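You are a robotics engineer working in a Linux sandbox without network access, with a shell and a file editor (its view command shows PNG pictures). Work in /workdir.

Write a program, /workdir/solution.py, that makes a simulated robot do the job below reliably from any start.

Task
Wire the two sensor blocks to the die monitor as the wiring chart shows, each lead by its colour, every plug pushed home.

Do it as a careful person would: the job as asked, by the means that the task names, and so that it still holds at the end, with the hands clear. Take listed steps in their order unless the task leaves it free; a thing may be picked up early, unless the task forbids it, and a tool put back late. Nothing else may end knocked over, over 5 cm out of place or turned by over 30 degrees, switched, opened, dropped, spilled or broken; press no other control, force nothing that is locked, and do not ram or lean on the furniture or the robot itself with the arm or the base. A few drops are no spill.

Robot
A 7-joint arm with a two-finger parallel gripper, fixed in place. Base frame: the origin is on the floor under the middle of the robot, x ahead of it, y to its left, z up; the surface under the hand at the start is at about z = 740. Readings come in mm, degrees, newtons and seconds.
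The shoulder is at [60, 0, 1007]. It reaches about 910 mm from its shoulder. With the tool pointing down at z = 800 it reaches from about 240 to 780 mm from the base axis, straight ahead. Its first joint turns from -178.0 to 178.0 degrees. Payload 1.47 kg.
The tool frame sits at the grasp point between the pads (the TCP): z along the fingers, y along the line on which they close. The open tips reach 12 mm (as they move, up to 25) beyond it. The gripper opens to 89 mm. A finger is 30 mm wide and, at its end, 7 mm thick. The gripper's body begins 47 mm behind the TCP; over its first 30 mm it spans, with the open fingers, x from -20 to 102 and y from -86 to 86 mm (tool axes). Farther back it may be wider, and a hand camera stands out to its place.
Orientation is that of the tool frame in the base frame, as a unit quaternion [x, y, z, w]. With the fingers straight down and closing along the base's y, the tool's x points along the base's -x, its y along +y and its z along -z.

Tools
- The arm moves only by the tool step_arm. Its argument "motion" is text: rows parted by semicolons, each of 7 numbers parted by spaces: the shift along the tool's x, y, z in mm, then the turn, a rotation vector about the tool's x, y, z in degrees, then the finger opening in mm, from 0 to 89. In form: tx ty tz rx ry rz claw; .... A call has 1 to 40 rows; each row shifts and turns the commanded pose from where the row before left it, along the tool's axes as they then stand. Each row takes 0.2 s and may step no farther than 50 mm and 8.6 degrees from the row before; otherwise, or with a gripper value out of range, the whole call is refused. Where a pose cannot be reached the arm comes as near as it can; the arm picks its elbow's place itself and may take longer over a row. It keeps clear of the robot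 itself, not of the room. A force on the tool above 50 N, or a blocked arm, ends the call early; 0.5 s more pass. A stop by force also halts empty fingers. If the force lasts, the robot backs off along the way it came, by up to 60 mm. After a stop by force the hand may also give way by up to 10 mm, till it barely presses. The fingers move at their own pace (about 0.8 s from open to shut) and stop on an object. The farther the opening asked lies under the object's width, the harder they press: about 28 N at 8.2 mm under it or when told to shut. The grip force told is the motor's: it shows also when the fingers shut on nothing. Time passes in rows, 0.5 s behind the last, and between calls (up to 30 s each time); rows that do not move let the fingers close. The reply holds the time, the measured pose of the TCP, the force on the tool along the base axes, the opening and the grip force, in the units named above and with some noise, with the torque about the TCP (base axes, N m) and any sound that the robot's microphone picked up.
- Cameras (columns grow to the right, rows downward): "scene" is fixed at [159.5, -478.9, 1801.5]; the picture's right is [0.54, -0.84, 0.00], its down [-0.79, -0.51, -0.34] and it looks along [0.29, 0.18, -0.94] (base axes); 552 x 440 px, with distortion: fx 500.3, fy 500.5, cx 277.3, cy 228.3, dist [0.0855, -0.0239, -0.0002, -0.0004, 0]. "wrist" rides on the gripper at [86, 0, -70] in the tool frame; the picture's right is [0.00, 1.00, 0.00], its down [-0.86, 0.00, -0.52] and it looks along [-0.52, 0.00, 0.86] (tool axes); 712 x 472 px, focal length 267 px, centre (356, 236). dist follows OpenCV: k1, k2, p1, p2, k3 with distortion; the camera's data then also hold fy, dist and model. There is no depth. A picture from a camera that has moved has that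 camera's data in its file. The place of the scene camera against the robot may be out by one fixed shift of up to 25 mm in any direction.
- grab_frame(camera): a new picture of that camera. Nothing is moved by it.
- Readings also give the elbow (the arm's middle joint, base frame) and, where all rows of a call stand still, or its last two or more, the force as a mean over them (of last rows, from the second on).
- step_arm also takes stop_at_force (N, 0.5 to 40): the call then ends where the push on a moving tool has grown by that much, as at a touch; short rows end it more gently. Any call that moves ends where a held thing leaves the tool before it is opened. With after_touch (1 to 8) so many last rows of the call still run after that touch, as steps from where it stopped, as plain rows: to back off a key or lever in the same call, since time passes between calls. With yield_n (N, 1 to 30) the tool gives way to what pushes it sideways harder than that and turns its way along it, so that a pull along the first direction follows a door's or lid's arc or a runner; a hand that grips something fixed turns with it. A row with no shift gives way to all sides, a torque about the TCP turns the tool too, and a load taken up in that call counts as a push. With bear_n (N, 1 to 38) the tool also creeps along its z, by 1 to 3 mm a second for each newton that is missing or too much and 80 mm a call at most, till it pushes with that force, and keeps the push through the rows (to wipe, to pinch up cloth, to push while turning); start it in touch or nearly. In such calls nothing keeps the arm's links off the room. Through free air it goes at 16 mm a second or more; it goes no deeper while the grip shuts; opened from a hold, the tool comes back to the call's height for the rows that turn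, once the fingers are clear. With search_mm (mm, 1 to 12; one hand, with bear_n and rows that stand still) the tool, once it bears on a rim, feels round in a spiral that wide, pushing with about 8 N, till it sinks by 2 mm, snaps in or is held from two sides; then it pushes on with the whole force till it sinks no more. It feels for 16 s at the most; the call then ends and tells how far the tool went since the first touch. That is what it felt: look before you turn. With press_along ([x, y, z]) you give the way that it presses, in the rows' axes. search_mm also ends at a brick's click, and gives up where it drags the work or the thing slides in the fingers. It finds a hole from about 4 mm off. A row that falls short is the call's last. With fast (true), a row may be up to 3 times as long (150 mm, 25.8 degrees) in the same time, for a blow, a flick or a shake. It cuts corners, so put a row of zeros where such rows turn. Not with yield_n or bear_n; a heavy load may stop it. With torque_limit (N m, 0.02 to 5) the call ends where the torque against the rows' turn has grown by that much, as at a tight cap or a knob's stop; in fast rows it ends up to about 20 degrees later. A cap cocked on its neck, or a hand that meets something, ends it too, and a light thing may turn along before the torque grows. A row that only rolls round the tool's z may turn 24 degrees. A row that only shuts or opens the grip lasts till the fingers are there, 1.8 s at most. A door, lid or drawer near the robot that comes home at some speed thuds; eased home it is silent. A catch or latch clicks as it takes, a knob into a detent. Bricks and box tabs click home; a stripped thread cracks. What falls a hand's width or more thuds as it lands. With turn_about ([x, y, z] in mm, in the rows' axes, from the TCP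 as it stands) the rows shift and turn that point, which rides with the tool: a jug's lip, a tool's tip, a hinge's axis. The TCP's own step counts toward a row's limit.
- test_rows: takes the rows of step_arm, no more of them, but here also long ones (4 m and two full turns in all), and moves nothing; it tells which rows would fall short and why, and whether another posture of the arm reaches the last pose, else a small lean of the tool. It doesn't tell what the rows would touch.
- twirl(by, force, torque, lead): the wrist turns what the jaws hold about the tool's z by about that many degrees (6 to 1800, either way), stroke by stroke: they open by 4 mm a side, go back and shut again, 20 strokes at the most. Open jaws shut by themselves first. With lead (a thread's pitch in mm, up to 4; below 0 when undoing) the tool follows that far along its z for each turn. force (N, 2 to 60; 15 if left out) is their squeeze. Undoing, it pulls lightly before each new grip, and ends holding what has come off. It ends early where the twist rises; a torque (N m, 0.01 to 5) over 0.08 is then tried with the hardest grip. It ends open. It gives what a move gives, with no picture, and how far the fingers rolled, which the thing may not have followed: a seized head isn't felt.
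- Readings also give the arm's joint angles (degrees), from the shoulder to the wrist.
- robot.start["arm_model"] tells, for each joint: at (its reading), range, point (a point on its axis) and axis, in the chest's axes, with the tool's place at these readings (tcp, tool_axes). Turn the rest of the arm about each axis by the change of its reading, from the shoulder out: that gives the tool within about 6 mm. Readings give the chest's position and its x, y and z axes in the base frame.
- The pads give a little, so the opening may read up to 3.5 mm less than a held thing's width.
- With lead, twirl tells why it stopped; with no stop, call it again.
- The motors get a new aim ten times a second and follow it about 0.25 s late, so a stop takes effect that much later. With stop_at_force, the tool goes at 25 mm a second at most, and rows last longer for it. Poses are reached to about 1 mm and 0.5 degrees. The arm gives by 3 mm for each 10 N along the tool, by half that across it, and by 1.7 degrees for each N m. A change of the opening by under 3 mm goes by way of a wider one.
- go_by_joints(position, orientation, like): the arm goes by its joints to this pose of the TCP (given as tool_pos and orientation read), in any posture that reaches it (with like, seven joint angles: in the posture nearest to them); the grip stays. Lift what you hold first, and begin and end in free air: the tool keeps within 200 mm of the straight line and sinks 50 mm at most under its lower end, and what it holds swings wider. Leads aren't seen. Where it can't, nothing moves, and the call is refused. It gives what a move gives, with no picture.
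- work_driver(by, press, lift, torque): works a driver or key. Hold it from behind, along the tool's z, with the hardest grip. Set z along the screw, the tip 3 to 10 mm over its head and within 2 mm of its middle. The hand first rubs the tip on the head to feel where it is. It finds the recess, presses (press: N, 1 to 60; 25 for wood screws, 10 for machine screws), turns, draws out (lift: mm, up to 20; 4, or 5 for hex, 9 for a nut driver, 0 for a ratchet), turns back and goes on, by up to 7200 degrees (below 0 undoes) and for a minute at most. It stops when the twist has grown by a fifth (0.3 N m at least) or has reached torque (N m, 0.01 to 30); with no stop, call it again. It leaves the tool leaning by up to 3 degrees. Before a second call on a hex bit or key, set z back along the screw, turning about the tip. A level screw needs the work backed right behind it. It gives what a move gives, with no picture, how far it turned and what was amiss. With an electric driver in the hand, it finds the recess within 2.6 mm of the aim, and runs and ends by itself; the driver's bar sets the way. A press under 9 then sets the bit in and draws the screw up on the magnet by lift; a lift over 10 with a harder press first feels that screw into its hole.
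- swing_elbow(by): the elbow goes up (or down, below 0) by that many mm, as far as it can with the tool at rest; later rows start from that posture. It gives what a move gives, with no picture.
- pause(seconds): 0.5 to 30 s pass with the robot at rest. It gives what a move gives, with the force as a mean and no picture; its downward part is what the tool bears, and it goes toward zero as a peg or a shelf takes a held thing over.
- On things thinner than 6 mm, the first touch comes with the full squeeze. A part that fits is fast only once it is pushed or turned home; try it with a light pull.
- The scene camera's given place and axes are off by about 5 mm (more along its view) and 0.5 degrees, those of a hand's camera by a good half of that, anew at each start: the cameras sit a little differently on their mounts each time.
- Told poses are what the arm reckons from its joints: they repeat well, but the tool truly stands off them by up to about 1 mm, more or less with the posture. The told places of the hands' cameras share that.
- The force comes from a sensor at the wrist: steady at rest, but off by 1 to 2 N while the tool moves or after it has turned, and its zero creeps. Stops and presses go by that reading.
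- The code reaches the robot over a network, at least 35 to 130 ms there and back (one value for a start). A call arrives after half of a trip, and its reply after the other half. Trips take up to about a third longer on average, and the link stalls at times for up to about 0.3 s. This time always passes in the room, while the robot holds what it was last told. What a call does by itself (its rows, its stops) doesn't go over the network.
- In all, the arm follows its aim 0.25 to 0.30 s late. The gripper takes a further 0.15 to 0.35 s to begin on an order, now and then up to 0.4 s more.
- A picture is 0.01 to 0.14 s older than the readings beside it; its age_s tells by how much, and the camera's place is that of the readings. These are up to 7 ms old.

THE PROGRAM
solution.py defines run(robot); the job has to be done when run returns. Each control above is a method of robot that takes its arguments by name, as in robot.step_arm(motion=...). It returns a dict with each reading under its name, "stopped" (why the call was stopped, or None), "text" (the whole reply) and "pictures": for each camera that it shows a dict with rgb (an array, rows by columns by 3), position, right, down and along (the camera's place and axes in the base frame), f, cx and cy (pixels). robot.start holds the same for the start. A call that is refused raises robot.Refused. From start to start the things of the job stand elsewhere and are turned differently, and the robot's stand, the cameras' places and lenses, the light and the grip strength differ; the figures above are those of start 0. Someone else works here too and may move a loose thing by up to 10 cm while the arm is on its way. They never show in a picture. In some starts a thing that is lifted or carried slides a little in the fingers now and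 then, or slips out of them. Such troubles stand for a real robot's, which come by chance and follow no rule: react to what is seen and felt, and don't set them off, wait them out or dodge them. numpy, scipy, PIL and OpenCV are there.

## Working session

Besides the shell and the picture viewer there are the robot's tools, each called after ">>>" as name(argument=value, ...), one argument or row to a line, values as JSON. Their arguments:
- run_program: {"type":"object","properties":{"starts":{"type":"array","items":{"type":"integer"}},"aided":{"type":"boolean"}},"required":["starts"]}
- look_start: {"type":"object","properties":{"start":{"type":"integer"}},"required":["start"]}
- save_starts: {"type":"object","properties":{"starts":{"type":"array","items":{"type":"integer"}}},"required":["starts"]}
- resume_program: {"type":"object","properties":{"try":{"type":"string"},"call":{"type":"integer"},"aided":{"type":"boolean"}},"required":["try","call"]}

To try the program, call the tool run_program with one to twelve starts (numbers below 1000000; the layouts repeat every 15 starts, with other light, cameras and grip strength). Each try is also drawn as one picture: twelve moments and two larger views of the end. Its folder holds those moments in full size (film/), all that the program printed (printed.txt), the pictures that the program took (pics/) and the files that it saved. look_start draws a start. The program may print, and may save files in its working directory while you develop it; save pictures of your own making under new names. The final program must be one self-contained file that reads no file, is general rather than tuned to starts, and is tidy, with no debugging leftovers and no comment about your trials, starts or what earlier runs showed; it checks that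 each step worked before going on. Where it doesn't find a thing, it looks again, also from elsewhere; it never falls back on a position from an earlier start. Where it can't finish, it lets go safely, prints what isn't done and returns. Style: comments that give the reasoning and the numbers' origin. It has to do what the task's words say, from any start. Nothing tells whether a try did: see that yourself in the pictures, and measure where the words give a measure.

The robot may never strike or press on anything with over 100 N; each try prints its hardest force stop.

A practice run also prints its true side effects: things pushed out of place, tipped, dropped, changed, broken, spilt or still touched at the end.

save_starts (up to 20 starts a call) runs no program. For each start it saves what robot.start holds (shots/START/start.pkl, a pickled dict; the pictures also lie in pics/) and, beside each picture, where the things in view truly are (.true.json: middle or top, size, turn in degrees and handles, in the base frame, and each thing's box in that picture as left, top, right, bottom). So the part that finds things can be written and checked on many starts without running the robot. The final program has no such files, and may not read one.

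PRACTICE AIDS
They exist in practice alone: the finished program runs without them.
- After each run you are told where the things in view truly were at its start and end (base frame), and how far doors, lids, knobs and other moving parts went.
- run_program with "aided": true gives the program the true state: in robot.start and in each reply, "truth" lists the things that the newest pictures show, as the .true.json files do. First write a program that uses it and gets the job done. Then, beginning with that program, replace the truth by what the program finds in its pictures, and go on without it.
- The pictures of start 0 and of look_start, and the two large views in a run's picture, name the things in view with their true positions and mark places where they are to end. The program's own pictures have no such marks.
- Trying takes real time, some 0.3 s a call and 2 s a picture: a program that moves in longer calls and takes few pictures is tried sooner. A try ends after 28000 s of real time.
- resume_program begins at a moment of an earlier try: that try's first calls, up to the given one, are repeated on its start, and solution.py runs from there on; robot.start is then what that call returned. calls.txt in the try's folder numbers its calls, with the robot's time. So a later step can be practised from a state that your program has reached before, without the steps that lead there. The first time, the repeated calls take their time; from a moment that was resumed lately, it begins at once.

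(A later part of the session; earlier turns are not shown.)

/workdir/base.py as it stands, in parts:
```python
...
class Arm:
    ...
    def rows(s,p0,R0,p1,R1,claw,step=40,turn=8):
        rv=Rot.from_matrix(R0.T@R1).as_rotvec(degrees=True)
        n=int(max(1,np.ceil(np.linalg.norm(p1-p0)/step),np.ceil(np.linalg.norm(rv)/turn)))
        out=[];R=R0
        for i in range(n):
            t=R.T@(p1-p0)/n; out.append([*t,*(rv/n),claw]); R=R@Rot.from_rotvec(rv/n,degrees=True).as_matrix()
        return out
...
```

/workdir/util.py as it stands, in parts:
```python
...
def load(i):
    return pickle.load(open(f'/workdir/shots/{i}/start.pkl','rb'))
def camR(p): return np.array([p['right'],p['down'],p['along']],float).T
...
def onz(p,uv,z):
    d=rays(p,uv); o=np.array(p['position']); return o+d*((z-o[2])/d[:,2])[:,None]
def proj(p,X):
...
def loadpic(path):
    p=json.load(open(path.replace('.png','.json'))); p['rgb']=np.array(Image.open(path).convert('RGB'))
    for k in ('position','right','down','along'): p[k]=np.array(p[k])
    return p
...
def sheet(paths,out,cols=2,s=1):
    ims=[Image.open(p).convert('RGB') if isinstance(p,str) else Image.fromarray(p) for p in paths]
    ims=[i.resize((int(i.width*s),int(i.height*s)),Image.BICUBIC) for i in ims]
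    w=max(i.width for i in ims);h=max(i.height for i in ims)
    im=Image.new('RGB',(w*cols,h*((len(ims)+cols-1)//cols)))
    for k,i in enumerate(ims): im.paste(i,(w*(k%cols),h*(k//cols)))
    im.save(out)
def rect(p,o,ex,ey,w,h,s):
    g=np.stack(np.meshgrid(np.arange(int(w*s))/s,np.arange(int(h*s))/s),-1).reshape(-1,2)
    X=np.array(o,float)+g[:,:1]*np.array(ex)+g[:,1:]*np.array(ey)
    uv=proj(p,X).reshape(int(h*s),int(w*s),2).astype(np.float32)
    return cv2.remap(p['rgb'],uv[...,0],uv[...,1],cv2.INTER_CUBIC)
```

```bash
cd /workdir; ls runs; cat runs/004*/printed.txt | sed 's/| joint angles.*elbow: [^|]*//; s/orientation[^|]*|//' | grep -v -E '^     (red|blue|white|orange|green)'
```

```text
002_start0
003_start0
004_start0
6 0 from [ 528.  -143.4  799.7] [0.6, -0.4, -1.0] -> [535.0, -144.3, 799.0] [0.1, -0.1, 0.1] None [-0.01, 0.09, -0.01] 14.9 stopped in row 11: the force o []
4 0 from [ 527.9 -145.   799.3] [0.3, 0.1, -0.4] -> [534.8, -144.8, 798.5] [-0.7, 0.1, -0.2] None [-0.03, 0.0, -0.01] 14.9 stopped in row 11: the force o []
3 0 from [ 527.9 -146.6  799.3] [0.0, 0.1, 0.0] -> [535.1, -147.7, 799.2] [-0.1, -0.7, -0.6] None [-0.01, 0.03, -0.02] 14.9 stopped in row 10: the force o []
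2 0 from [ 527.8 -146.7  800.2] [0.3, 0.1, 0.0] -> [536.0, -149.3, 799.2] [-0.1, -2.7, -2.4] None [-0.05, 0.02, -0.09] 14.9 stopped in row 11: the force o []
1 0 from [ 527.9 -148.6  799.6] [-0.3, 0.3, -0.9] -> [538.9, -149.2, 799.3] [-0.4, -1.1, -0.1] None [0.06, 0.0, -0.02] 14.9 stopped in row 14: the force o []
-4 0 from [ 528.3 -154.   799.6] [0.0, -0.3, -0.2] -> [534.8, -153.8, 799.4] [-0.2, -0.2, -0.6] None [0.04, 0.06, -0.01] 14.9 stopped in row 10: the force o []
-3 0 from [ 528.2 -152.5  799.1] [0.6, 0.2, -0.2] -> [535.9, -150.1, 798.9] [0.4, 2.7, 0.0] None [0.0, 0.01, 0.07] 14.9 stopped in row 11: the force o []
-2 0 from [ 528.1 -150.8  800.4] [-0.3, -0.3, 0.0] -> [536.3, -149.7, 799.2] [-1.2, 1.8, -1.6] None [0.02, 0.05, 0.04] 14.9 stopped in row 12: the force o []
0 4 from [ 527.7 -149.2  804. ] [0.1, 0.1, -0.9] -> [535.0, -149.3, 803.2] [-1.1, 0.1, -0.1] None [-0.02, -0.04, -0.01] 14.9 stopped in row 12: the force o []
0 3 from [ 527.6 -148.9  802.5] [0.0, 0.3, -0.1] -> [534.9, -149.2, 801.9] [-0.6, 0.1, -0.4] None [-0.02, 0.01, -0.01] 14.9 stopped in row 11: the force o []
0 2 from [ 528.  -149.   801.5] [0.2, 0.1, -0.1] -> [535.9, -149.4, 799.4] [0.3, -1.0, -4.1] None [-0.01, 0.06, -0.04] 14.9 stopped in row 12: the force o []
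0 -4 from [ 528.1 -149.3  795.5] [-0.2, 0.1, -0.1] -> [535.1, -148.6, 794.8] [-0.3, 0.1, -0.3] None [-0.04, 0.03, 0.0] 14.9 stopped in row 11: the force o []
0 -3 from [ 527.6 -150.1  796.7] [0.1, -0.2, -0.3] -> [535.4, -150.0, 797.6] [-0.7, 0.3, 0.6] None [-0.02, -0.01, 0.0] 14.9 stopped in row 10: the force o []
0 -2 from [ 527.6 -149.4  797.3] [0.0, 0.0, -0.1] -> [535.5, -149.7, 797.7] [0.1, -0.1, -0.2] None [0.04, 0.02, -0.01] 14.9 stopped in row 11: the force o []
0 0 from [ 528.3 -149.5  800. ] [-0.4, 0.1, -0.1] -> [538.6, -149.7, 799.1] [-0.1, 0.1, -0.8] None [0.0, 0.06, 0.01] 14.9 stopped in row 15: the force o []
     yellow plug [355.0, 112.0, 747.0] 10.0 90
     yellow plug [543.0, -150.0, 780.0] -90.0 91
## push real 170.7 time: 128.8 | tool_pos: [538.7, -149.6, 799.2] |  force: [-1.6, -1.2, -1.9] | mean force: [-1.26, -1.0, -1.79] | moment: [0.0, 0.17, -0.04] | opening: 14.9 | gripper_force: 27.4 
## push real 171.8 time: 130.0 | tool_pos: [538.9, -149.7, 799.1] |  force: [-4.3, 0.4, 0.5] | mean force: [-4.01, 0.22, 0.44] | moment: [-0.02, 0.05, 0.0] | opening: 14.9 | gripper_force: 27.8 
## push real 173.8 time: 131.1 | tool_pos: [540.5, -149.9, 799.1] |  force: [-3.6, 0.2, 0.2] | mean force: [-3.42, -0.06, -0.4] | moment: [0.01, 0.14, 0.01] | opening: 14.9 | gripper_force: 28.2 
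## push real 175.2 time: 132.3 | tool_pos: [541.0, -149.9, 799.1] |  force: [-5.6, -0.2, 0.8] | mean force: [-5.51, -0.1, 0.84] | moment: [0.04, 0.09, 0.0] | opening: 14.9 | gripper_force: 27.9 
## push real 176.5 time: 133.5 | tool_pos: [541.4, -149.6, 799.3] |  force: [-6.3, 0.0, 1.1] | mean force: [-6.24, 0.0, 1.15] | moment: [0.02, 0.1, 0.01] | opening: 14.9 | gripper_force: 27.7 
## push real 178.1 time: 134.6 | tool_pos: [541.9, -149.7, 799.3] |  force: [-8.3, 0.9, 2.2] | mean force: [-8.19, 1.08, 2.27] | moment: [0.01, 0.07, 0.02] | opening: 14.9 | gripper_force: 27.8 
## push real 179.5 time: 135.8 | tool_pos: [542.1, -149.7, 799.4] |  force: [-9.5, 1.1, 2.9] | mean force: [-9.41, 1.07, 2.94] | moment: [0.02, 0.06, 0.02] | opening: 14.9 | gripper_force: 27.7 
## push real 180.7 time: 136.9 | tool_pos: [542.3, -149.8, 799.3] |  force: [-10.6, 0.7, 3.4] | mean force: [-10.35, 0.75, 3.24] | moment: [0.0, 0.07, 0.01] | opening: 14.9 | gripper_force: 27.7 
## push real 182.9 time: 138.1 | tool_pos: [542.7, -149.9, 799.3] |  force: [-11.5, 1.9, 4.1] | mean force: [-11.35, 1.94, 3.99] | moment: [0.01, 0.11, 0.05] | opening: 14.9 | gripper_force: 28.2 
## push real 184.7 time: 139.3 | tool_pos: [545.2, -149.9, 799.3] |  force: [-9.0, 0.6, 3.1] | mean force: [-9.3, 0.61, 3.17] | moment: [0.04, 0.09, 0.01] | opening: 14.9 | gripper_force: 27.7 
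## push real 186.6 time: 140.5 | tool_pos: [546.2, -149.7, 799.3] |  force: [-8.8, 0.1, 2.8] | mean force: [-9.02, 0.29, 2.88] | moment: [0.05, 0.13, 0.0] | opening: 14.9 | gripper_force: 27.8 | heard: snap
## push real 188.5 time: 141.6 | tool_pos: [547.1, -149.8, 799.3] |  force: [-9.2, 0.1, 2.9] | mean force: [-9.16, 0.01, 2.71] | moment: [0.06, 0.13, 0.0] | opening: 14.9 | gripper_force: 27.9 
## push real 190.2 time: 142.8 | tool_pos: [547.1, -149.9, 799.3] |  force: [-10.9, 0.3, 3.5] | mean force: [-10.83, 0.24, 3.57] | moment: [0.07, 0.16, 0.02] | opening: 14.9 | gripper_force: 27.4 
## push real 192.1 time: 144.0 | tool_pos: [547.2, -149.9, 799.4] |  force: [-13.6, 1.2, 5.1] | mean force: [-13.69, 1.36, 5.1] | moment: [0.1, 0.27, 0.05] | opening: 14.9 | gripper_force: 27.8 
     yellow plug [355.0, 110.0, 747.0] 13.0 90
     yellow plug [551.0, -150.0, 780.0] -90.0 90
## pull real 194.9 time: 145.2 | tool_pos: [547.2, -149.9, 799.3] |  force: [-10.4, 0.7, 3.5] | mean force: [-10.52, 0.56, 3.4] | moment: [0.03, 0.28, 0.03] | opening: 14.9 | gripper_force: 28.3 
## pull real 197.2 time: 146.4 | tool_pos: [547.2, -149.9, 799.3] |  force: [-8.7, 0.9, 2.8] | mean force: [-8.84, 0.83, 2.79] | moment: [0.05, 0.26, 0.01] | opening: 14.9 | gripper_force: 27.9 
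## pull real 198.8 time: 147.5 | tool_pos: [547.1, -149.9, 799.3] |  force: [-5.5, -0.1, 1.1] | mean force: [-5.83, -0.06, 1.22] | moment: [0.05, 0.25, 0.0] | opening: 14.9 | gripper_force: 27.6 
## pull real 200.4 time: 148.7 | tool_pos: [547.1, -149.9, 799.3] |  force: [-5.7, -0.3, 1.3] | mean force: [-5.66, -0.23, 1.2] | moment: [0.08, 0.22, 0.0] | opening: 14.9 | gripper_force: 27.6 
## pull real 202.1 time: 149.9 | tool_pos: [547.0, -149.8, 799.2] |  force: [-2.8, -1.0, 0.0] | mean force: [-2.7, -0.96, -0.02] | moment: [0.04, 0.17, -0.02] | opening: 14.9 | gripper_force: 28.4 
## pull real 203.9 time: 151.0 | tool_pos: [547.0, -149.8, 799.2] |  force: [0.0, -0.8, -0.2] | mean force: [-0.51, -0.6, -0.45] | moment: [0.07, 0.17, -0.02] | opening: 14.9 | gripper_force: 28.3 
## pull real 205.4 time: 152.2 | tool_pos: [546.9, -149.8, 799.1] |  force: [4.1, -1.9, -3.9] | mean force: [4.17, -1.86, -4.08] | moment: [0.04, 0.08, -0.04] | opening: 14.9 | gripper_force: 27.7 
## pull real 207.0 time: 153.3 | tool_pos: [546.9, -149.8, 799.1] |  force: [5.7, -1.4, -4.7] | mean force: [5.62, -1.47, -4.68] | moment: [0.02, 0.05, -0.04] | opening: 14.9 | gripper_force: 28.3 
## pull real 209.4 time: 154.5 | tool_pos: [546.8, -149.8, 799.1] |  force: [8.7, -2.3, -6.4] | mean force: [8.62, -2.26, -6.3] | moment: [-0.01, 0.01, -0.06] | opening: 14.9 | gripper_force: 28.1 
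## pull real 210.5 time: 155.7 | tool_pos: [546.8, -149.7, 799.1] |  force: [8.8, -2.1, -6.3] | mean force: [8.69, -2.1, -6.31] | moment: [-0.02, 0.04, -0.06] | opening: 14.9 | gripper_force: 27.6 
## pull real 211.8 time: 156.8 | tool_pos: [545.3, -149.7, 799.1] |  force: [9.1, -2.7, -6.7] | mean force: [9.07, -2.66, -6.84] | moment: [-0.03, 0.03, -0.08] | opening: 14.9 | gripper_force: 28.1 
## pull real 213.2 time: 158.0 | tool_pos: [544.6, -149.5, 799.3] |  force: [9.3, -1.8, -6.8] | mean force: [9.37, -1.84, -6.79] | moment: [-0.02, 0.05, -0.06] | opening: 14.9 | gripper_force: 27.3 
## pull real 214.4 time: 159.2 | tool_pos: [543.3, -149.6, 799.1] |  force: [9.4, -2.5, -7.4] | mean force: [9.37, -2.53, -7.31] | moment: [-0.06, 0.1, -0.08] | opening: 14.9 | gripper_force: 27.9 
## pull real 215.8 time: 160.3 | tool_pos: [540.0, -149.6, 799.2] |  force: [3.2, -0.9, -3.2] | mean force: [6.35, -1.22, -5.48] | moment: [0.0, 0.01, -0.04] | opening: 14.9 | gripper_force: 28.0 
## pull real 217.1 time: 161.5 | tool_pos: [539.2, -149.5, 799.1] |  force: [3.1, -1.6, -2.4] | mean force: [3.21, -1.67, -2.53] | moment: [0.02, 0.02, -0.04] | opening: 14.9 | gripper_force: 27.9 
## pull real 219.0 time: 162.7 | tool_pos: [536.8, -149.8, 799.0] |  force: [0.9, 0.0, -0.7] | mean force: [0.72, -0.16, -1.04] | moment: [0.03, 0.07, 0.0] | opening: 14.9 | gripper_force: 28.6 | heard: pop
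     yellow plug [355.0, 110.0, 747.0] 13.0 90
     yellow plug [541.0, -150.0, 780.0] -90.0 90
```

```bash
cd /workdir; cat >> util.py <<'E'
from scipy.spatial.transform import Rotation as Rot
def calib(p,x):
    R=camR(p);q=dict(p);R2=R@Rot.from_rotvec(x[3:6],degrees=True).as_matrix()
    q['position']=p['position']+R@np.array(x[:3]);q['right'],q['down'],q['along']=R2.T; return q
C0=[-0.76,-1.59,4.6,-0.06,0.07,0.11]
def grid(im,s,x0,y0,step=10,sx=1,sy=1):
    im=im.copy()
    for k in range(-100,100):
        x=int(round((k*step-x0)*sx*s)); y=int(round((k*step-y0)*sy*s))
        if 0<=x<im.shape[1]:
            cv2.line(im,(x,0),(x,8),(255,255,0)); 
            if k%2==0: cv2.putText(im,str(k*step),(x-8,20),0,.35,(255,255,0))
        if 0<=y<im.shape[0]:
            cv2.line(im,(0,y),(8,y),(255,255,0)); cv2.putText(im,str(k*step),(10,y+4),0,.35,(255,255,0))
    return im
E
python - <<'E'
from util import *
P={n:calib(loadpic(f'runs/003_start0/pics/{n:03d}_wrist.png'),C0) for n in (2,5,7,9,12,14,21,23,26,28,30,32,35,38)}
Q={n:calib(loadpic(f'runs/002_start0/pics/{n:03d}_wrist.png'),C0) for n in (0,2,4,6,11,14,16)}
ims=[grid(rect(p,(563.8,-249.3+290,830),(0,-1,0),(0,0,-1),580,100,3),3,-290,830,sy=-1) for p in (Q[16],P[12])]
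ims+=[grid(rect(p,(563.8+130,-249.3+290,812),(0,-1,0),(-1,0,0),580,145,3),3,-290,130,sy=-1) for p in (P[7],Q[16])]
Image.fromarray(np.vstack(ims)).save('v/a.png')
E
```

```text
(no output)
```

View /workdir/v/a.png

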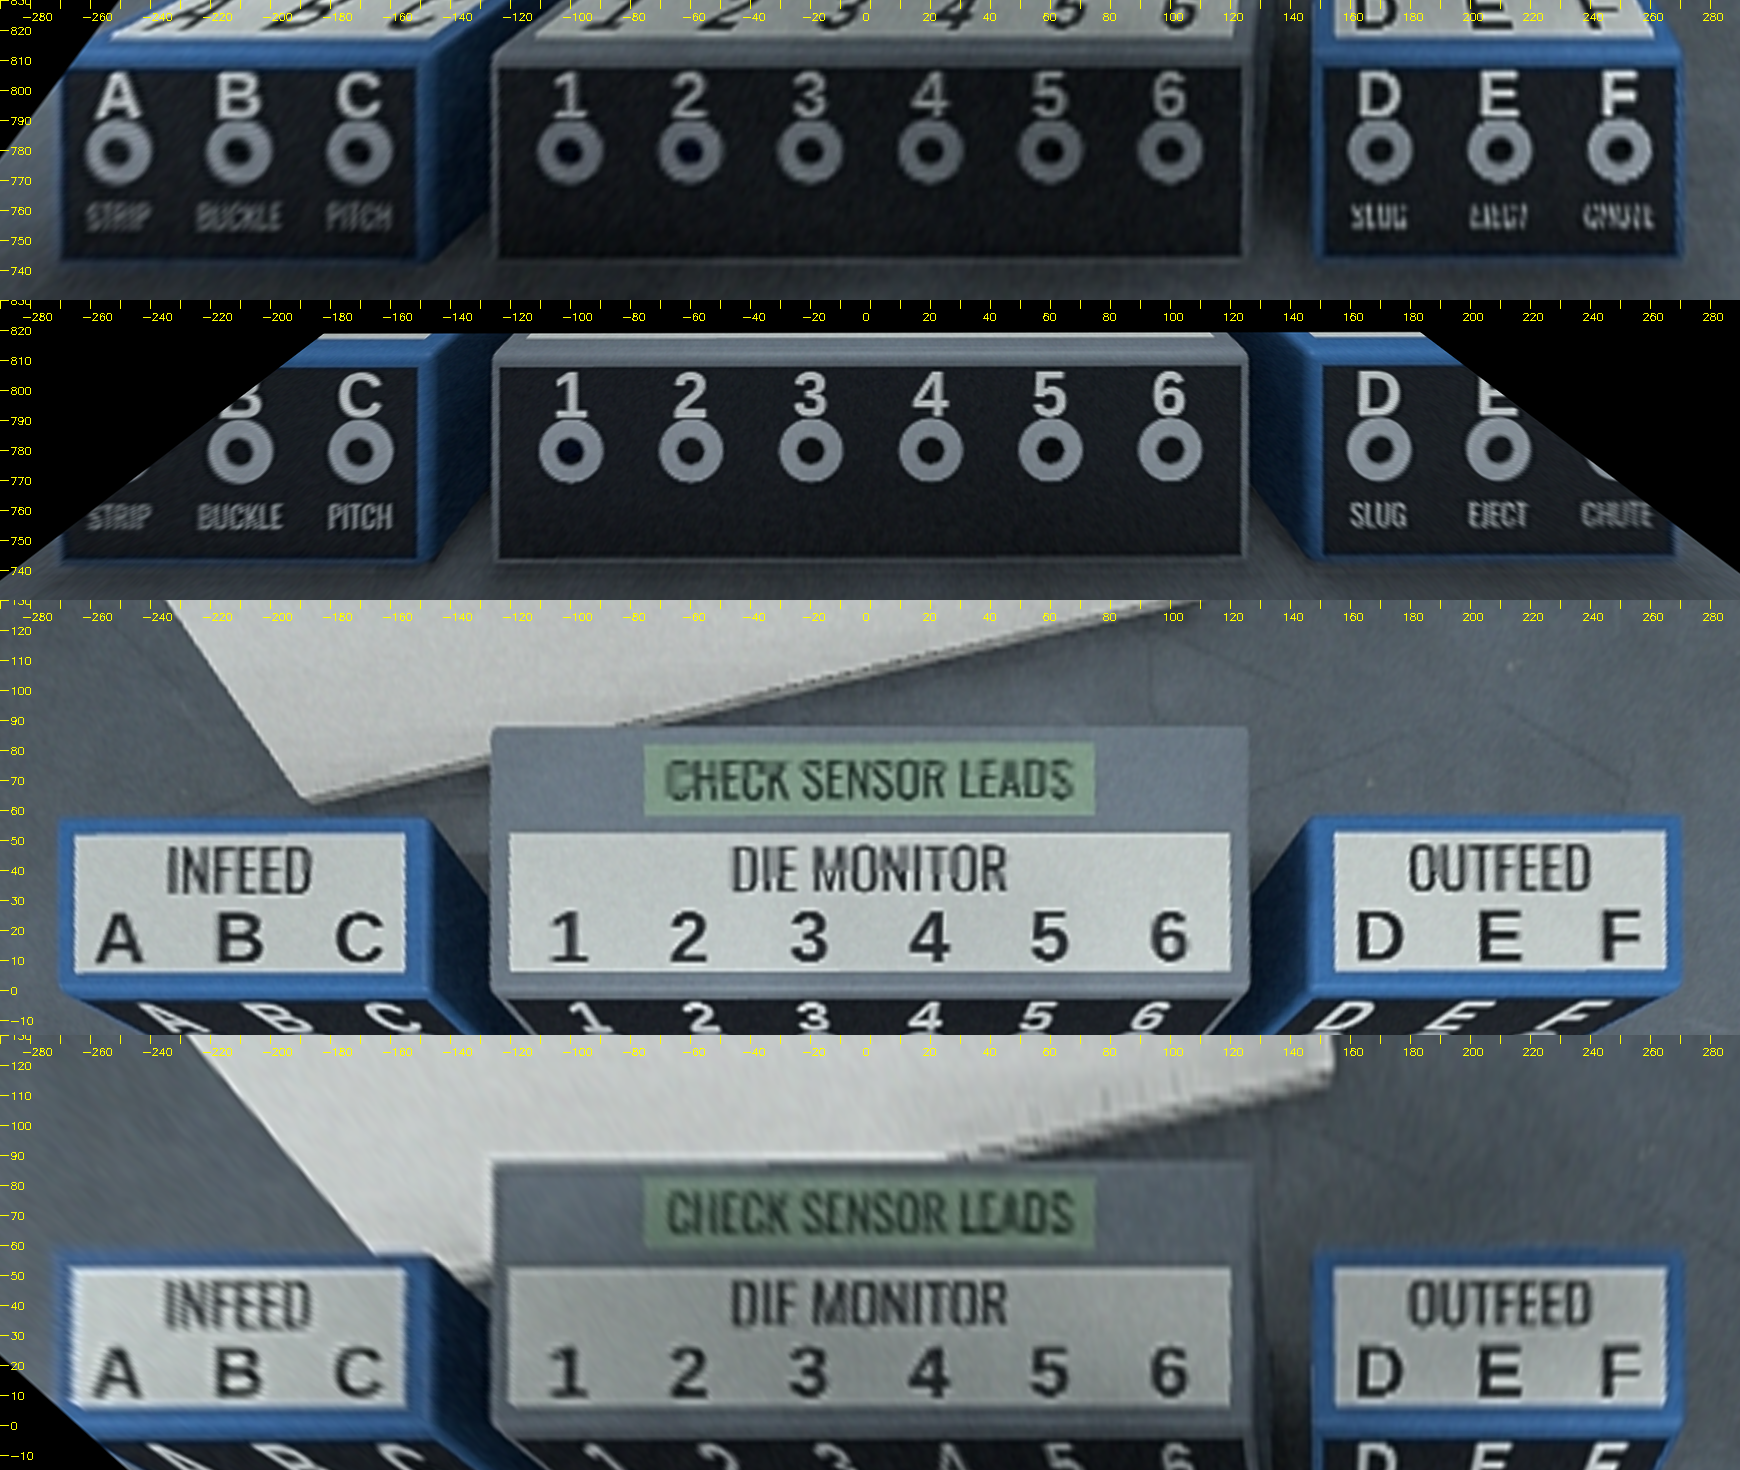

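```bash
cd /workdir; python - <<'E'
from util import *
P={n:calib(loadpic(f'runs/003_start0/pics/{n:03d}_wrist.png'),C0) for n in (2,5,7,9,12,14,21,23,26,28,30,32,35,38)}
a=np.radians(93); e=np.array([np.cos(a),np.sin(a),0]); n=np.array([e[1],-e[0],0])
c=np.array([427,-244,747.3])
ims=[grid(rect(P[k],c+e*35+n*20,-e,-n,100,40,12),12,-35,-20,step=5) for k in (26,32)]
im=P[32]['rgb'][220:400,280:440]
im=cv2.resize(im,None,fx=5,fy=5,interpolation=cv2.INTER_CUBIC)
im=(255*(im/255.)**0.7).astype(np.uint8)
out=np.zeros((960,2000,3),np.uint8); out[:,:1200]=np.vstack(ims); out[:900,1200:]=im
Image.fromarray(out).save('v/a.png')
E
cat > rowf.py <<'E'
from util import *
def feats(rgb):
    f=np.log(rgb.astype(np.float32)+12)
    return np.dstack([f.mean(2),1.5*(f[...,2]-f[...,0])])
def find_row(p,S=4.):
    x0,y0,W=-900.,-1100.,2200
    top=rect(p,(x0,y0,812),(1,0,0),(0,1,0),W,W,1/S)
    F=feats(top); valid=top.max(2)>0
    F[~valid]=np.median(F[valid],0)
    best=[]
    r=np.arange(-76,77)*S; X,Y=np.meshgrid(r,r)
    for h in np.arange(0,360,2.):
        c,s=np.cos(np.radians(h)),np.sin(np.radians(h))
        u=X*s-Y*c; v=X*c+Y*s; au=abs(u)
        T=np.zeros(u.shape+(2,),np.float32)
        M=(au<290)&(v>-12)&(v<95)
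        T[(au>148)&(au<272)&(v>0)&(v<58)]=(0,1.0)
        T[(v>6)&(v<53)&((au<120)|((au>155)&(au<265)))]=(.8,-.2)
        T[(v>59)&(v<82)&(au<75)]=(.3,-.3)
        T[(v<-1)&((au<126)|((au>148)&(au<272)))]=(-.5,0)
        T-=T[M].mean(0); T[~M]=0
        num=cv2.filter2D(F[...,0],-1,T[...,0])+cv2.filter2D(F[...,1],-1,T[...,1])
        Mf=M.astype(np.float32)
        var=cv2.filter2D((F**2).sum(2),-1,Mf)-(cv2.filter2D(F,-1,Mf)**2).sum(2)/M.sum()
        sc=num/np.sqrt((var+.02*M.sum())*(T**2).sum())
        _,m,_,(i,j)=cv2.minMaxLoc(sc); best.append((m,x0+i*S,y0+j*S,h))
    best.sort(reverse=True); b=best[0]
    sec=max(q[0] for q in best if np.hypot(q[1]-b[1],q[2]-b[2])>60 or abs((q[3]-b[3]+180)%360-180)>20)
    return b,sec
if __name__=='__main__':
  import time; rows={}
  for i in range(15):
    t=time.time();d=load(i);b,sec=find_row(d['pictures']['scene']); rows[i]=b
    c,s=np.cos(np.radians(b[3])),np.sin(np.radians(b[3]))
    def uv(x,y): return (round((x-b[1])*s-(y-b[2])*c),round(-((x-b[1])*c+(y-b[2])*s)))
    th={}
    for cam in ('scene','wrist'):
        for q in json.load(open(f'shots/{i}/pics/000_{cam}.true.json'))['things']:
            if 'plug' in q['name']: th[(q['name'][0],)+uv(*q['centre'][:2])]=1
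    print(i,np.round(b,2),round(sec,2),'shoulder',uv(60,0),'%.1fs'%(time.time()-t));print('    ',*[f'{a}({u},{v})' for a,u,v in th])
  pickle.dump(rows,open('rows.pkl','wb'))
E
python rowf.py
```

```text
0 [   0.66  560.   -240.      0.  ] 0.57 shoulder (-240, 500) 12.1s
     y(-394,203) y(-38,172) r(-429,112) r(-72,129) b(-425,52) b(-68,22) w(143,155) w(478,31) o(4,133) o(361,114)
1 [  0.68 536.   324.    46.  ] 0.54 shoulder (-117, 564) 12.4s
     y(-418,189) y(-61,169) r(-481,31) r(-125,18) b(-402,-33) b(-68,95) w(-50,209) w(308,224) o(59,121) o(417,124)
2 [  0.6 552.  416.   46. ] 0.54 shoulder (-65, 641) 12.5s
     y(-406,202) y(-48,184) r(-305,71) r(52,57) b(-432,-15) b(-85,71) w(121,120) w(479,114) o(58,177) o(410,246)
3 [  0.66 560.   224.    46.  ] 0.52 shoulder (-204, 508) 11.7s
     y(-369,212) y(-12,217) r(-381,133) r(-25,157) b(-420,61) b(-65,32) w(116,165) w(473,191) o(87,19) o(444,22)
4 [  0.67 424.   436.    46.  ] 0.52 shoulder (41, 566) 12.1s
     y(-478,127) y(-121,146) r(-401,143) r(-46,104) b(-344,1) b(14,29) w(72,214) w(429,188) o(-11,211) o(348,220)
5 [  0.61 500.   452.    46.  ] 0.5 shoulder (-3, 631) 12.4s
     y(-403,176) y(-47,213) r(-409,112) r(-55,166) b(-395,63) b(-39,99) w(149,187) w(493,90) o(-6,57) o(351,71)
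6 [  0.57 488.   432.    44.  ] 0.45 shoulder (13, 608) 11.1s
     y(-471,95) y(-121,172) r(-406,30) r(-48,20) b(-387,85) b(-32,129) w(139,190) w(486,100) o(56,132) o(407,200)
7 [  0.68 536.   408.    44.  ] 0.55 shoulder (-37, 626) 11.6s
     y(-401,211) y(-61,164) r(-377,137) r(-25,218) b(-366,50) b(-14,116) w(44,227) w(399,185) o(98,135) o(456,139)
8 [  0.68 476.   404.    44.  ] 0.54 shoulder (2, 580) 12.3s
     y(-381,217) y(-26,182) r(-404,127) r(-64,43) b(-421,56) b(-66,89) w(121,156) w(479,162) o(51,165) o(405,216)
9 [4.00e-01 5.84e+02 3.88e+02 4.40e+01] 0.4 shoulder (-85, 646) 12.0s
     y(-373,222) y(-17,248) r(-460,66) r(-102,50) b(-383,123) b(-25,131) w(94,223) w(451,207) o(68,147) o(408,30)
10 [  0.63 588.   312.    44.  ] 0.51 shoulder (-142, 597) 11.1s
     y(-409,253) y(-57,190) r(-385,169) r(-28,138) b(-364,-25) b(-25,92) w(31,222) w(385,179) o(-41,236) o(317,243)
11 [4.60e-01 5.00e+02 3.68e+02 4.60e+01] 0.41 shoulder (-61, 570) 12.3s
     y(-383,181) y(-27,217) r(-388,140) r(-31,134) b(-382,91) b(-24,90) w(44,209) w(401,214) o(79,37) o(409,139)
12 [  0.67 504.   436.    46.  ] 0.54 shoulder (-17, 622) 10.6s
     y(-398,148) y(-42,192) r(-400,206) r(-57,150) b(-436,-18) b(-99,101) w(32,209) w(390,215) o(-40,42) o(304,140)
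13 [  0.66 540.   404.    44.  ] 0.52 shoulder (-43, 626) 11.4s
     y(-261,41) y(95,41) r(-399,147) r(-42,127) b(-394,49) b(-41,90) w(54,215) w(412,206) o(-44,228) o(314,224)
14 [  0.74 596.   376.    46.  ] 0.58 shoulder (-124, 643) 10.7s
     y(-444,182) y(-89,213) r(-411,139) r(-53,143) b(-417,8) b(-64,70) w(22,233) w(379,210) o(65,188) o(420,149)
```

View /workdir/v/a.png

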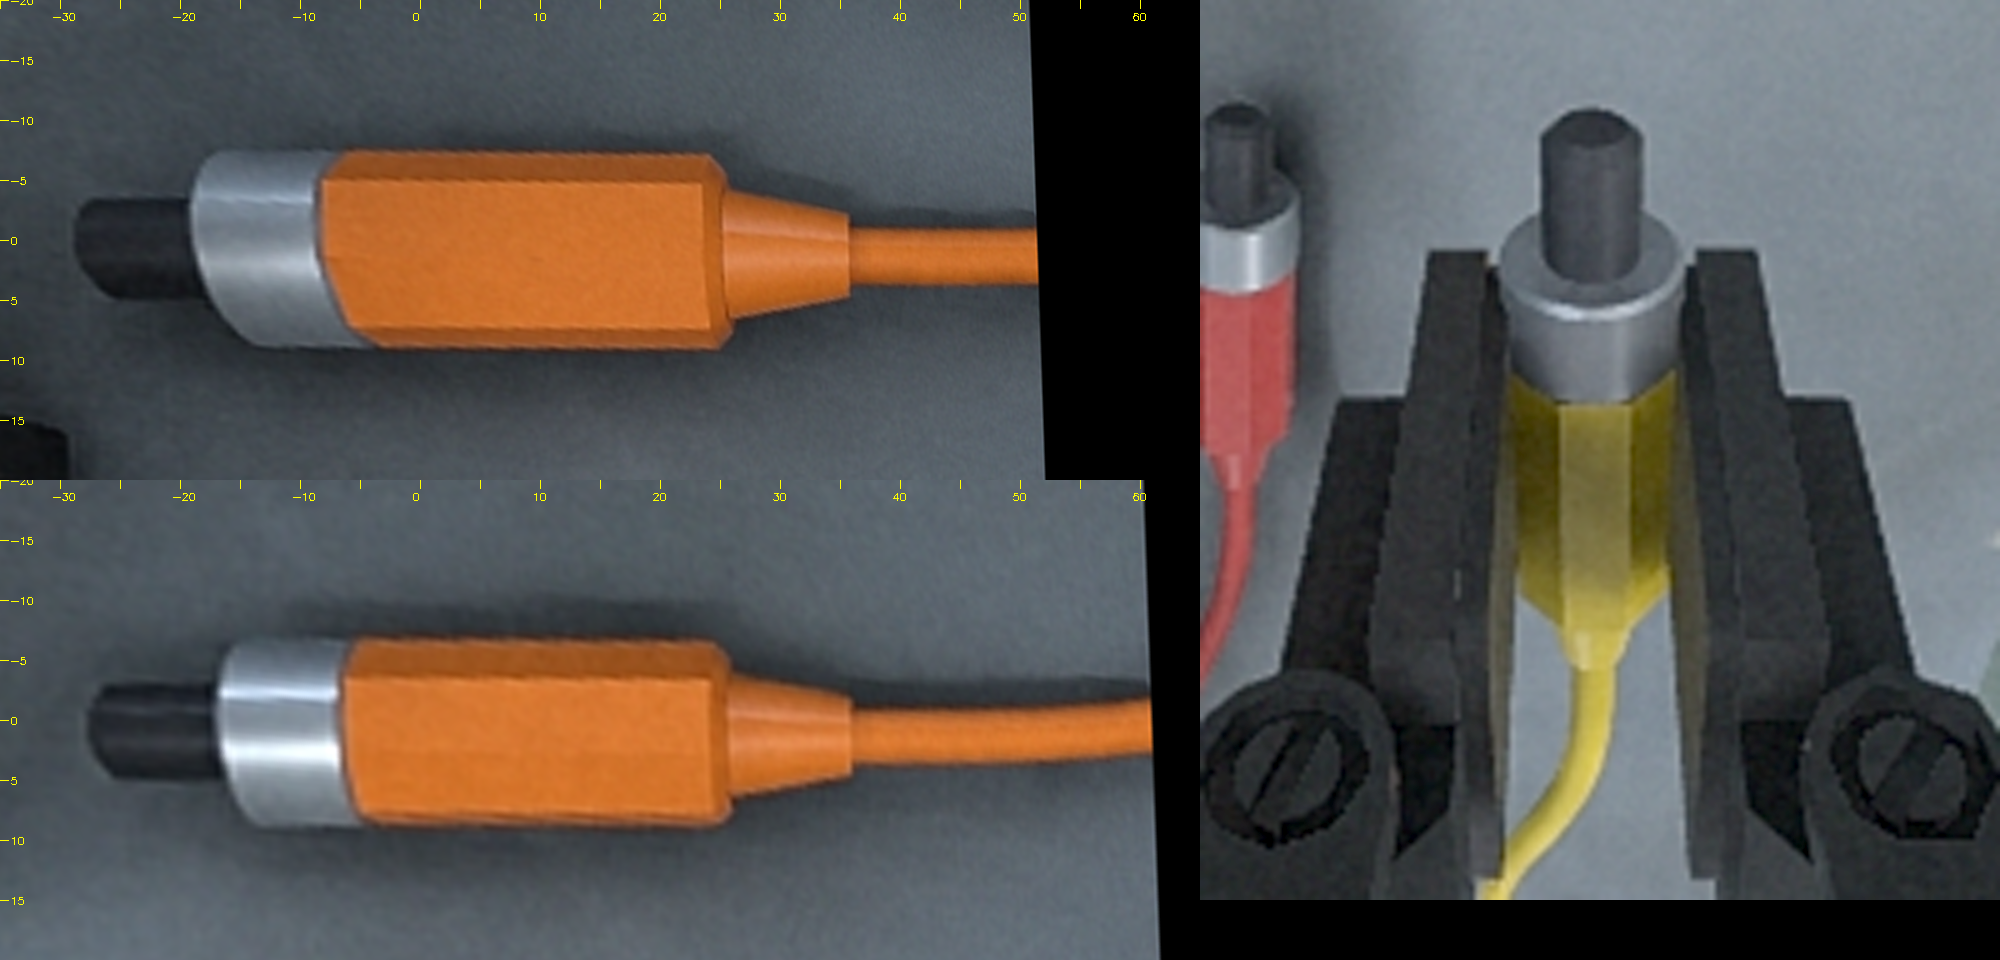

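>>> save_starts(
  starts=[15,16,17,18,19,20,21,22,23,24,25,26,27,28,29,30,31,32,33,34],
)

```text
shots/15: start.pkl, pics/000_scene.true.json, pics/000_wrist.true.json
shots/16: start.pkl, pics/000_scene.true.json, pics/000_wrist.true.json
shots/17: start.pkl, pics/000_scene.true.json, pics/000_wrist.true.json
shots/18: start.pkl, pics/000_scene.true.json, pics/000_wrist.true.json
shots/19: start.pkl, pics/000_scene.true.json, pics/000_wrist.true.json
shots/20: start.pkl, pics/000_scene.true.json, pics/000_wrist.true.json
shots/21: start.pkl, pics/000_scene.true.json, pics/000_wrist.true.json
shots/22: start.pkl, pics/000_scene.true.json, pics/000_wrist.true.json
shots/23: start.pkl, pics/000_scene.true.json, pics/000_wrist.true.json
shots/24: start.pkl, pics/000_scene.true.json, pics/000_wrist.true.json
shots/25: start.pkl, pics/000_scene.true.json, pics/000_wrist.true.json
shots/26: start.pkl, pics/000_scene.true.json, pics/000_wrist.true.json
shots/27: start.pkl, pics/000_scene.true.json, pics/000_wrist.true.json
shots/28: start.pkl, pics/000_scene.true.json, pics/000_wrist.true.json
shots/29: start.pkl, pics/000_scene.true.json, pics/000_wrist.true.json
shots/30: start.pkl, pics/000_scene.true.json, pics/000_wrist.true.json
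shots/31: start.pkl, pics/000_scene.true.json, pics/000_wrist.true.json
shots/32: start.pkl, pics/000_scene.true.json, pics/000_wrist.true.json
shots/33: start.pkl, pics/000_scene.true.json, pics/000_wrist.true.json
shots/34: start.pkl, pics/000_scene.true.json, pics/000_wrist.true.json
```

```bash
cd /workdir; python - <<'E'
from util import *
# finger profile: rectify onto planes x=15 and x=8 of the tool frame
ims=[]
for n in (23,32):
    p=calib(loadpic(f'runs/003_start0/pics/{n:03d}_wrist.png'),C0)
    q=[0.737,-0.676,-0.002,-0.002] if n==23 else [0.737,-0.676,0.001,0.002]
    t=np.array([388.1,-197.6,789.9] if n==23 else [388.3,-197.9,817.2]); R=Rot.from_quat(q).as_matrix()
    p['rgb']=(255*(p['rgb']/255.)**0.5).astype(np.uint8)
    ims.append(grid(rect(p,t+R@[15,-60,35],R[:,1],-R[:,2],120,100,7),7,-60,35,sy=-1))
Image.fromarray(np.hstack(ims)).save('v/a.png')
sheet([f'shots/{i}/pics/000_wrist.png' for i in range(0,35)],'v/b.png',5,0.5)
E
```

```text
(no output)
```

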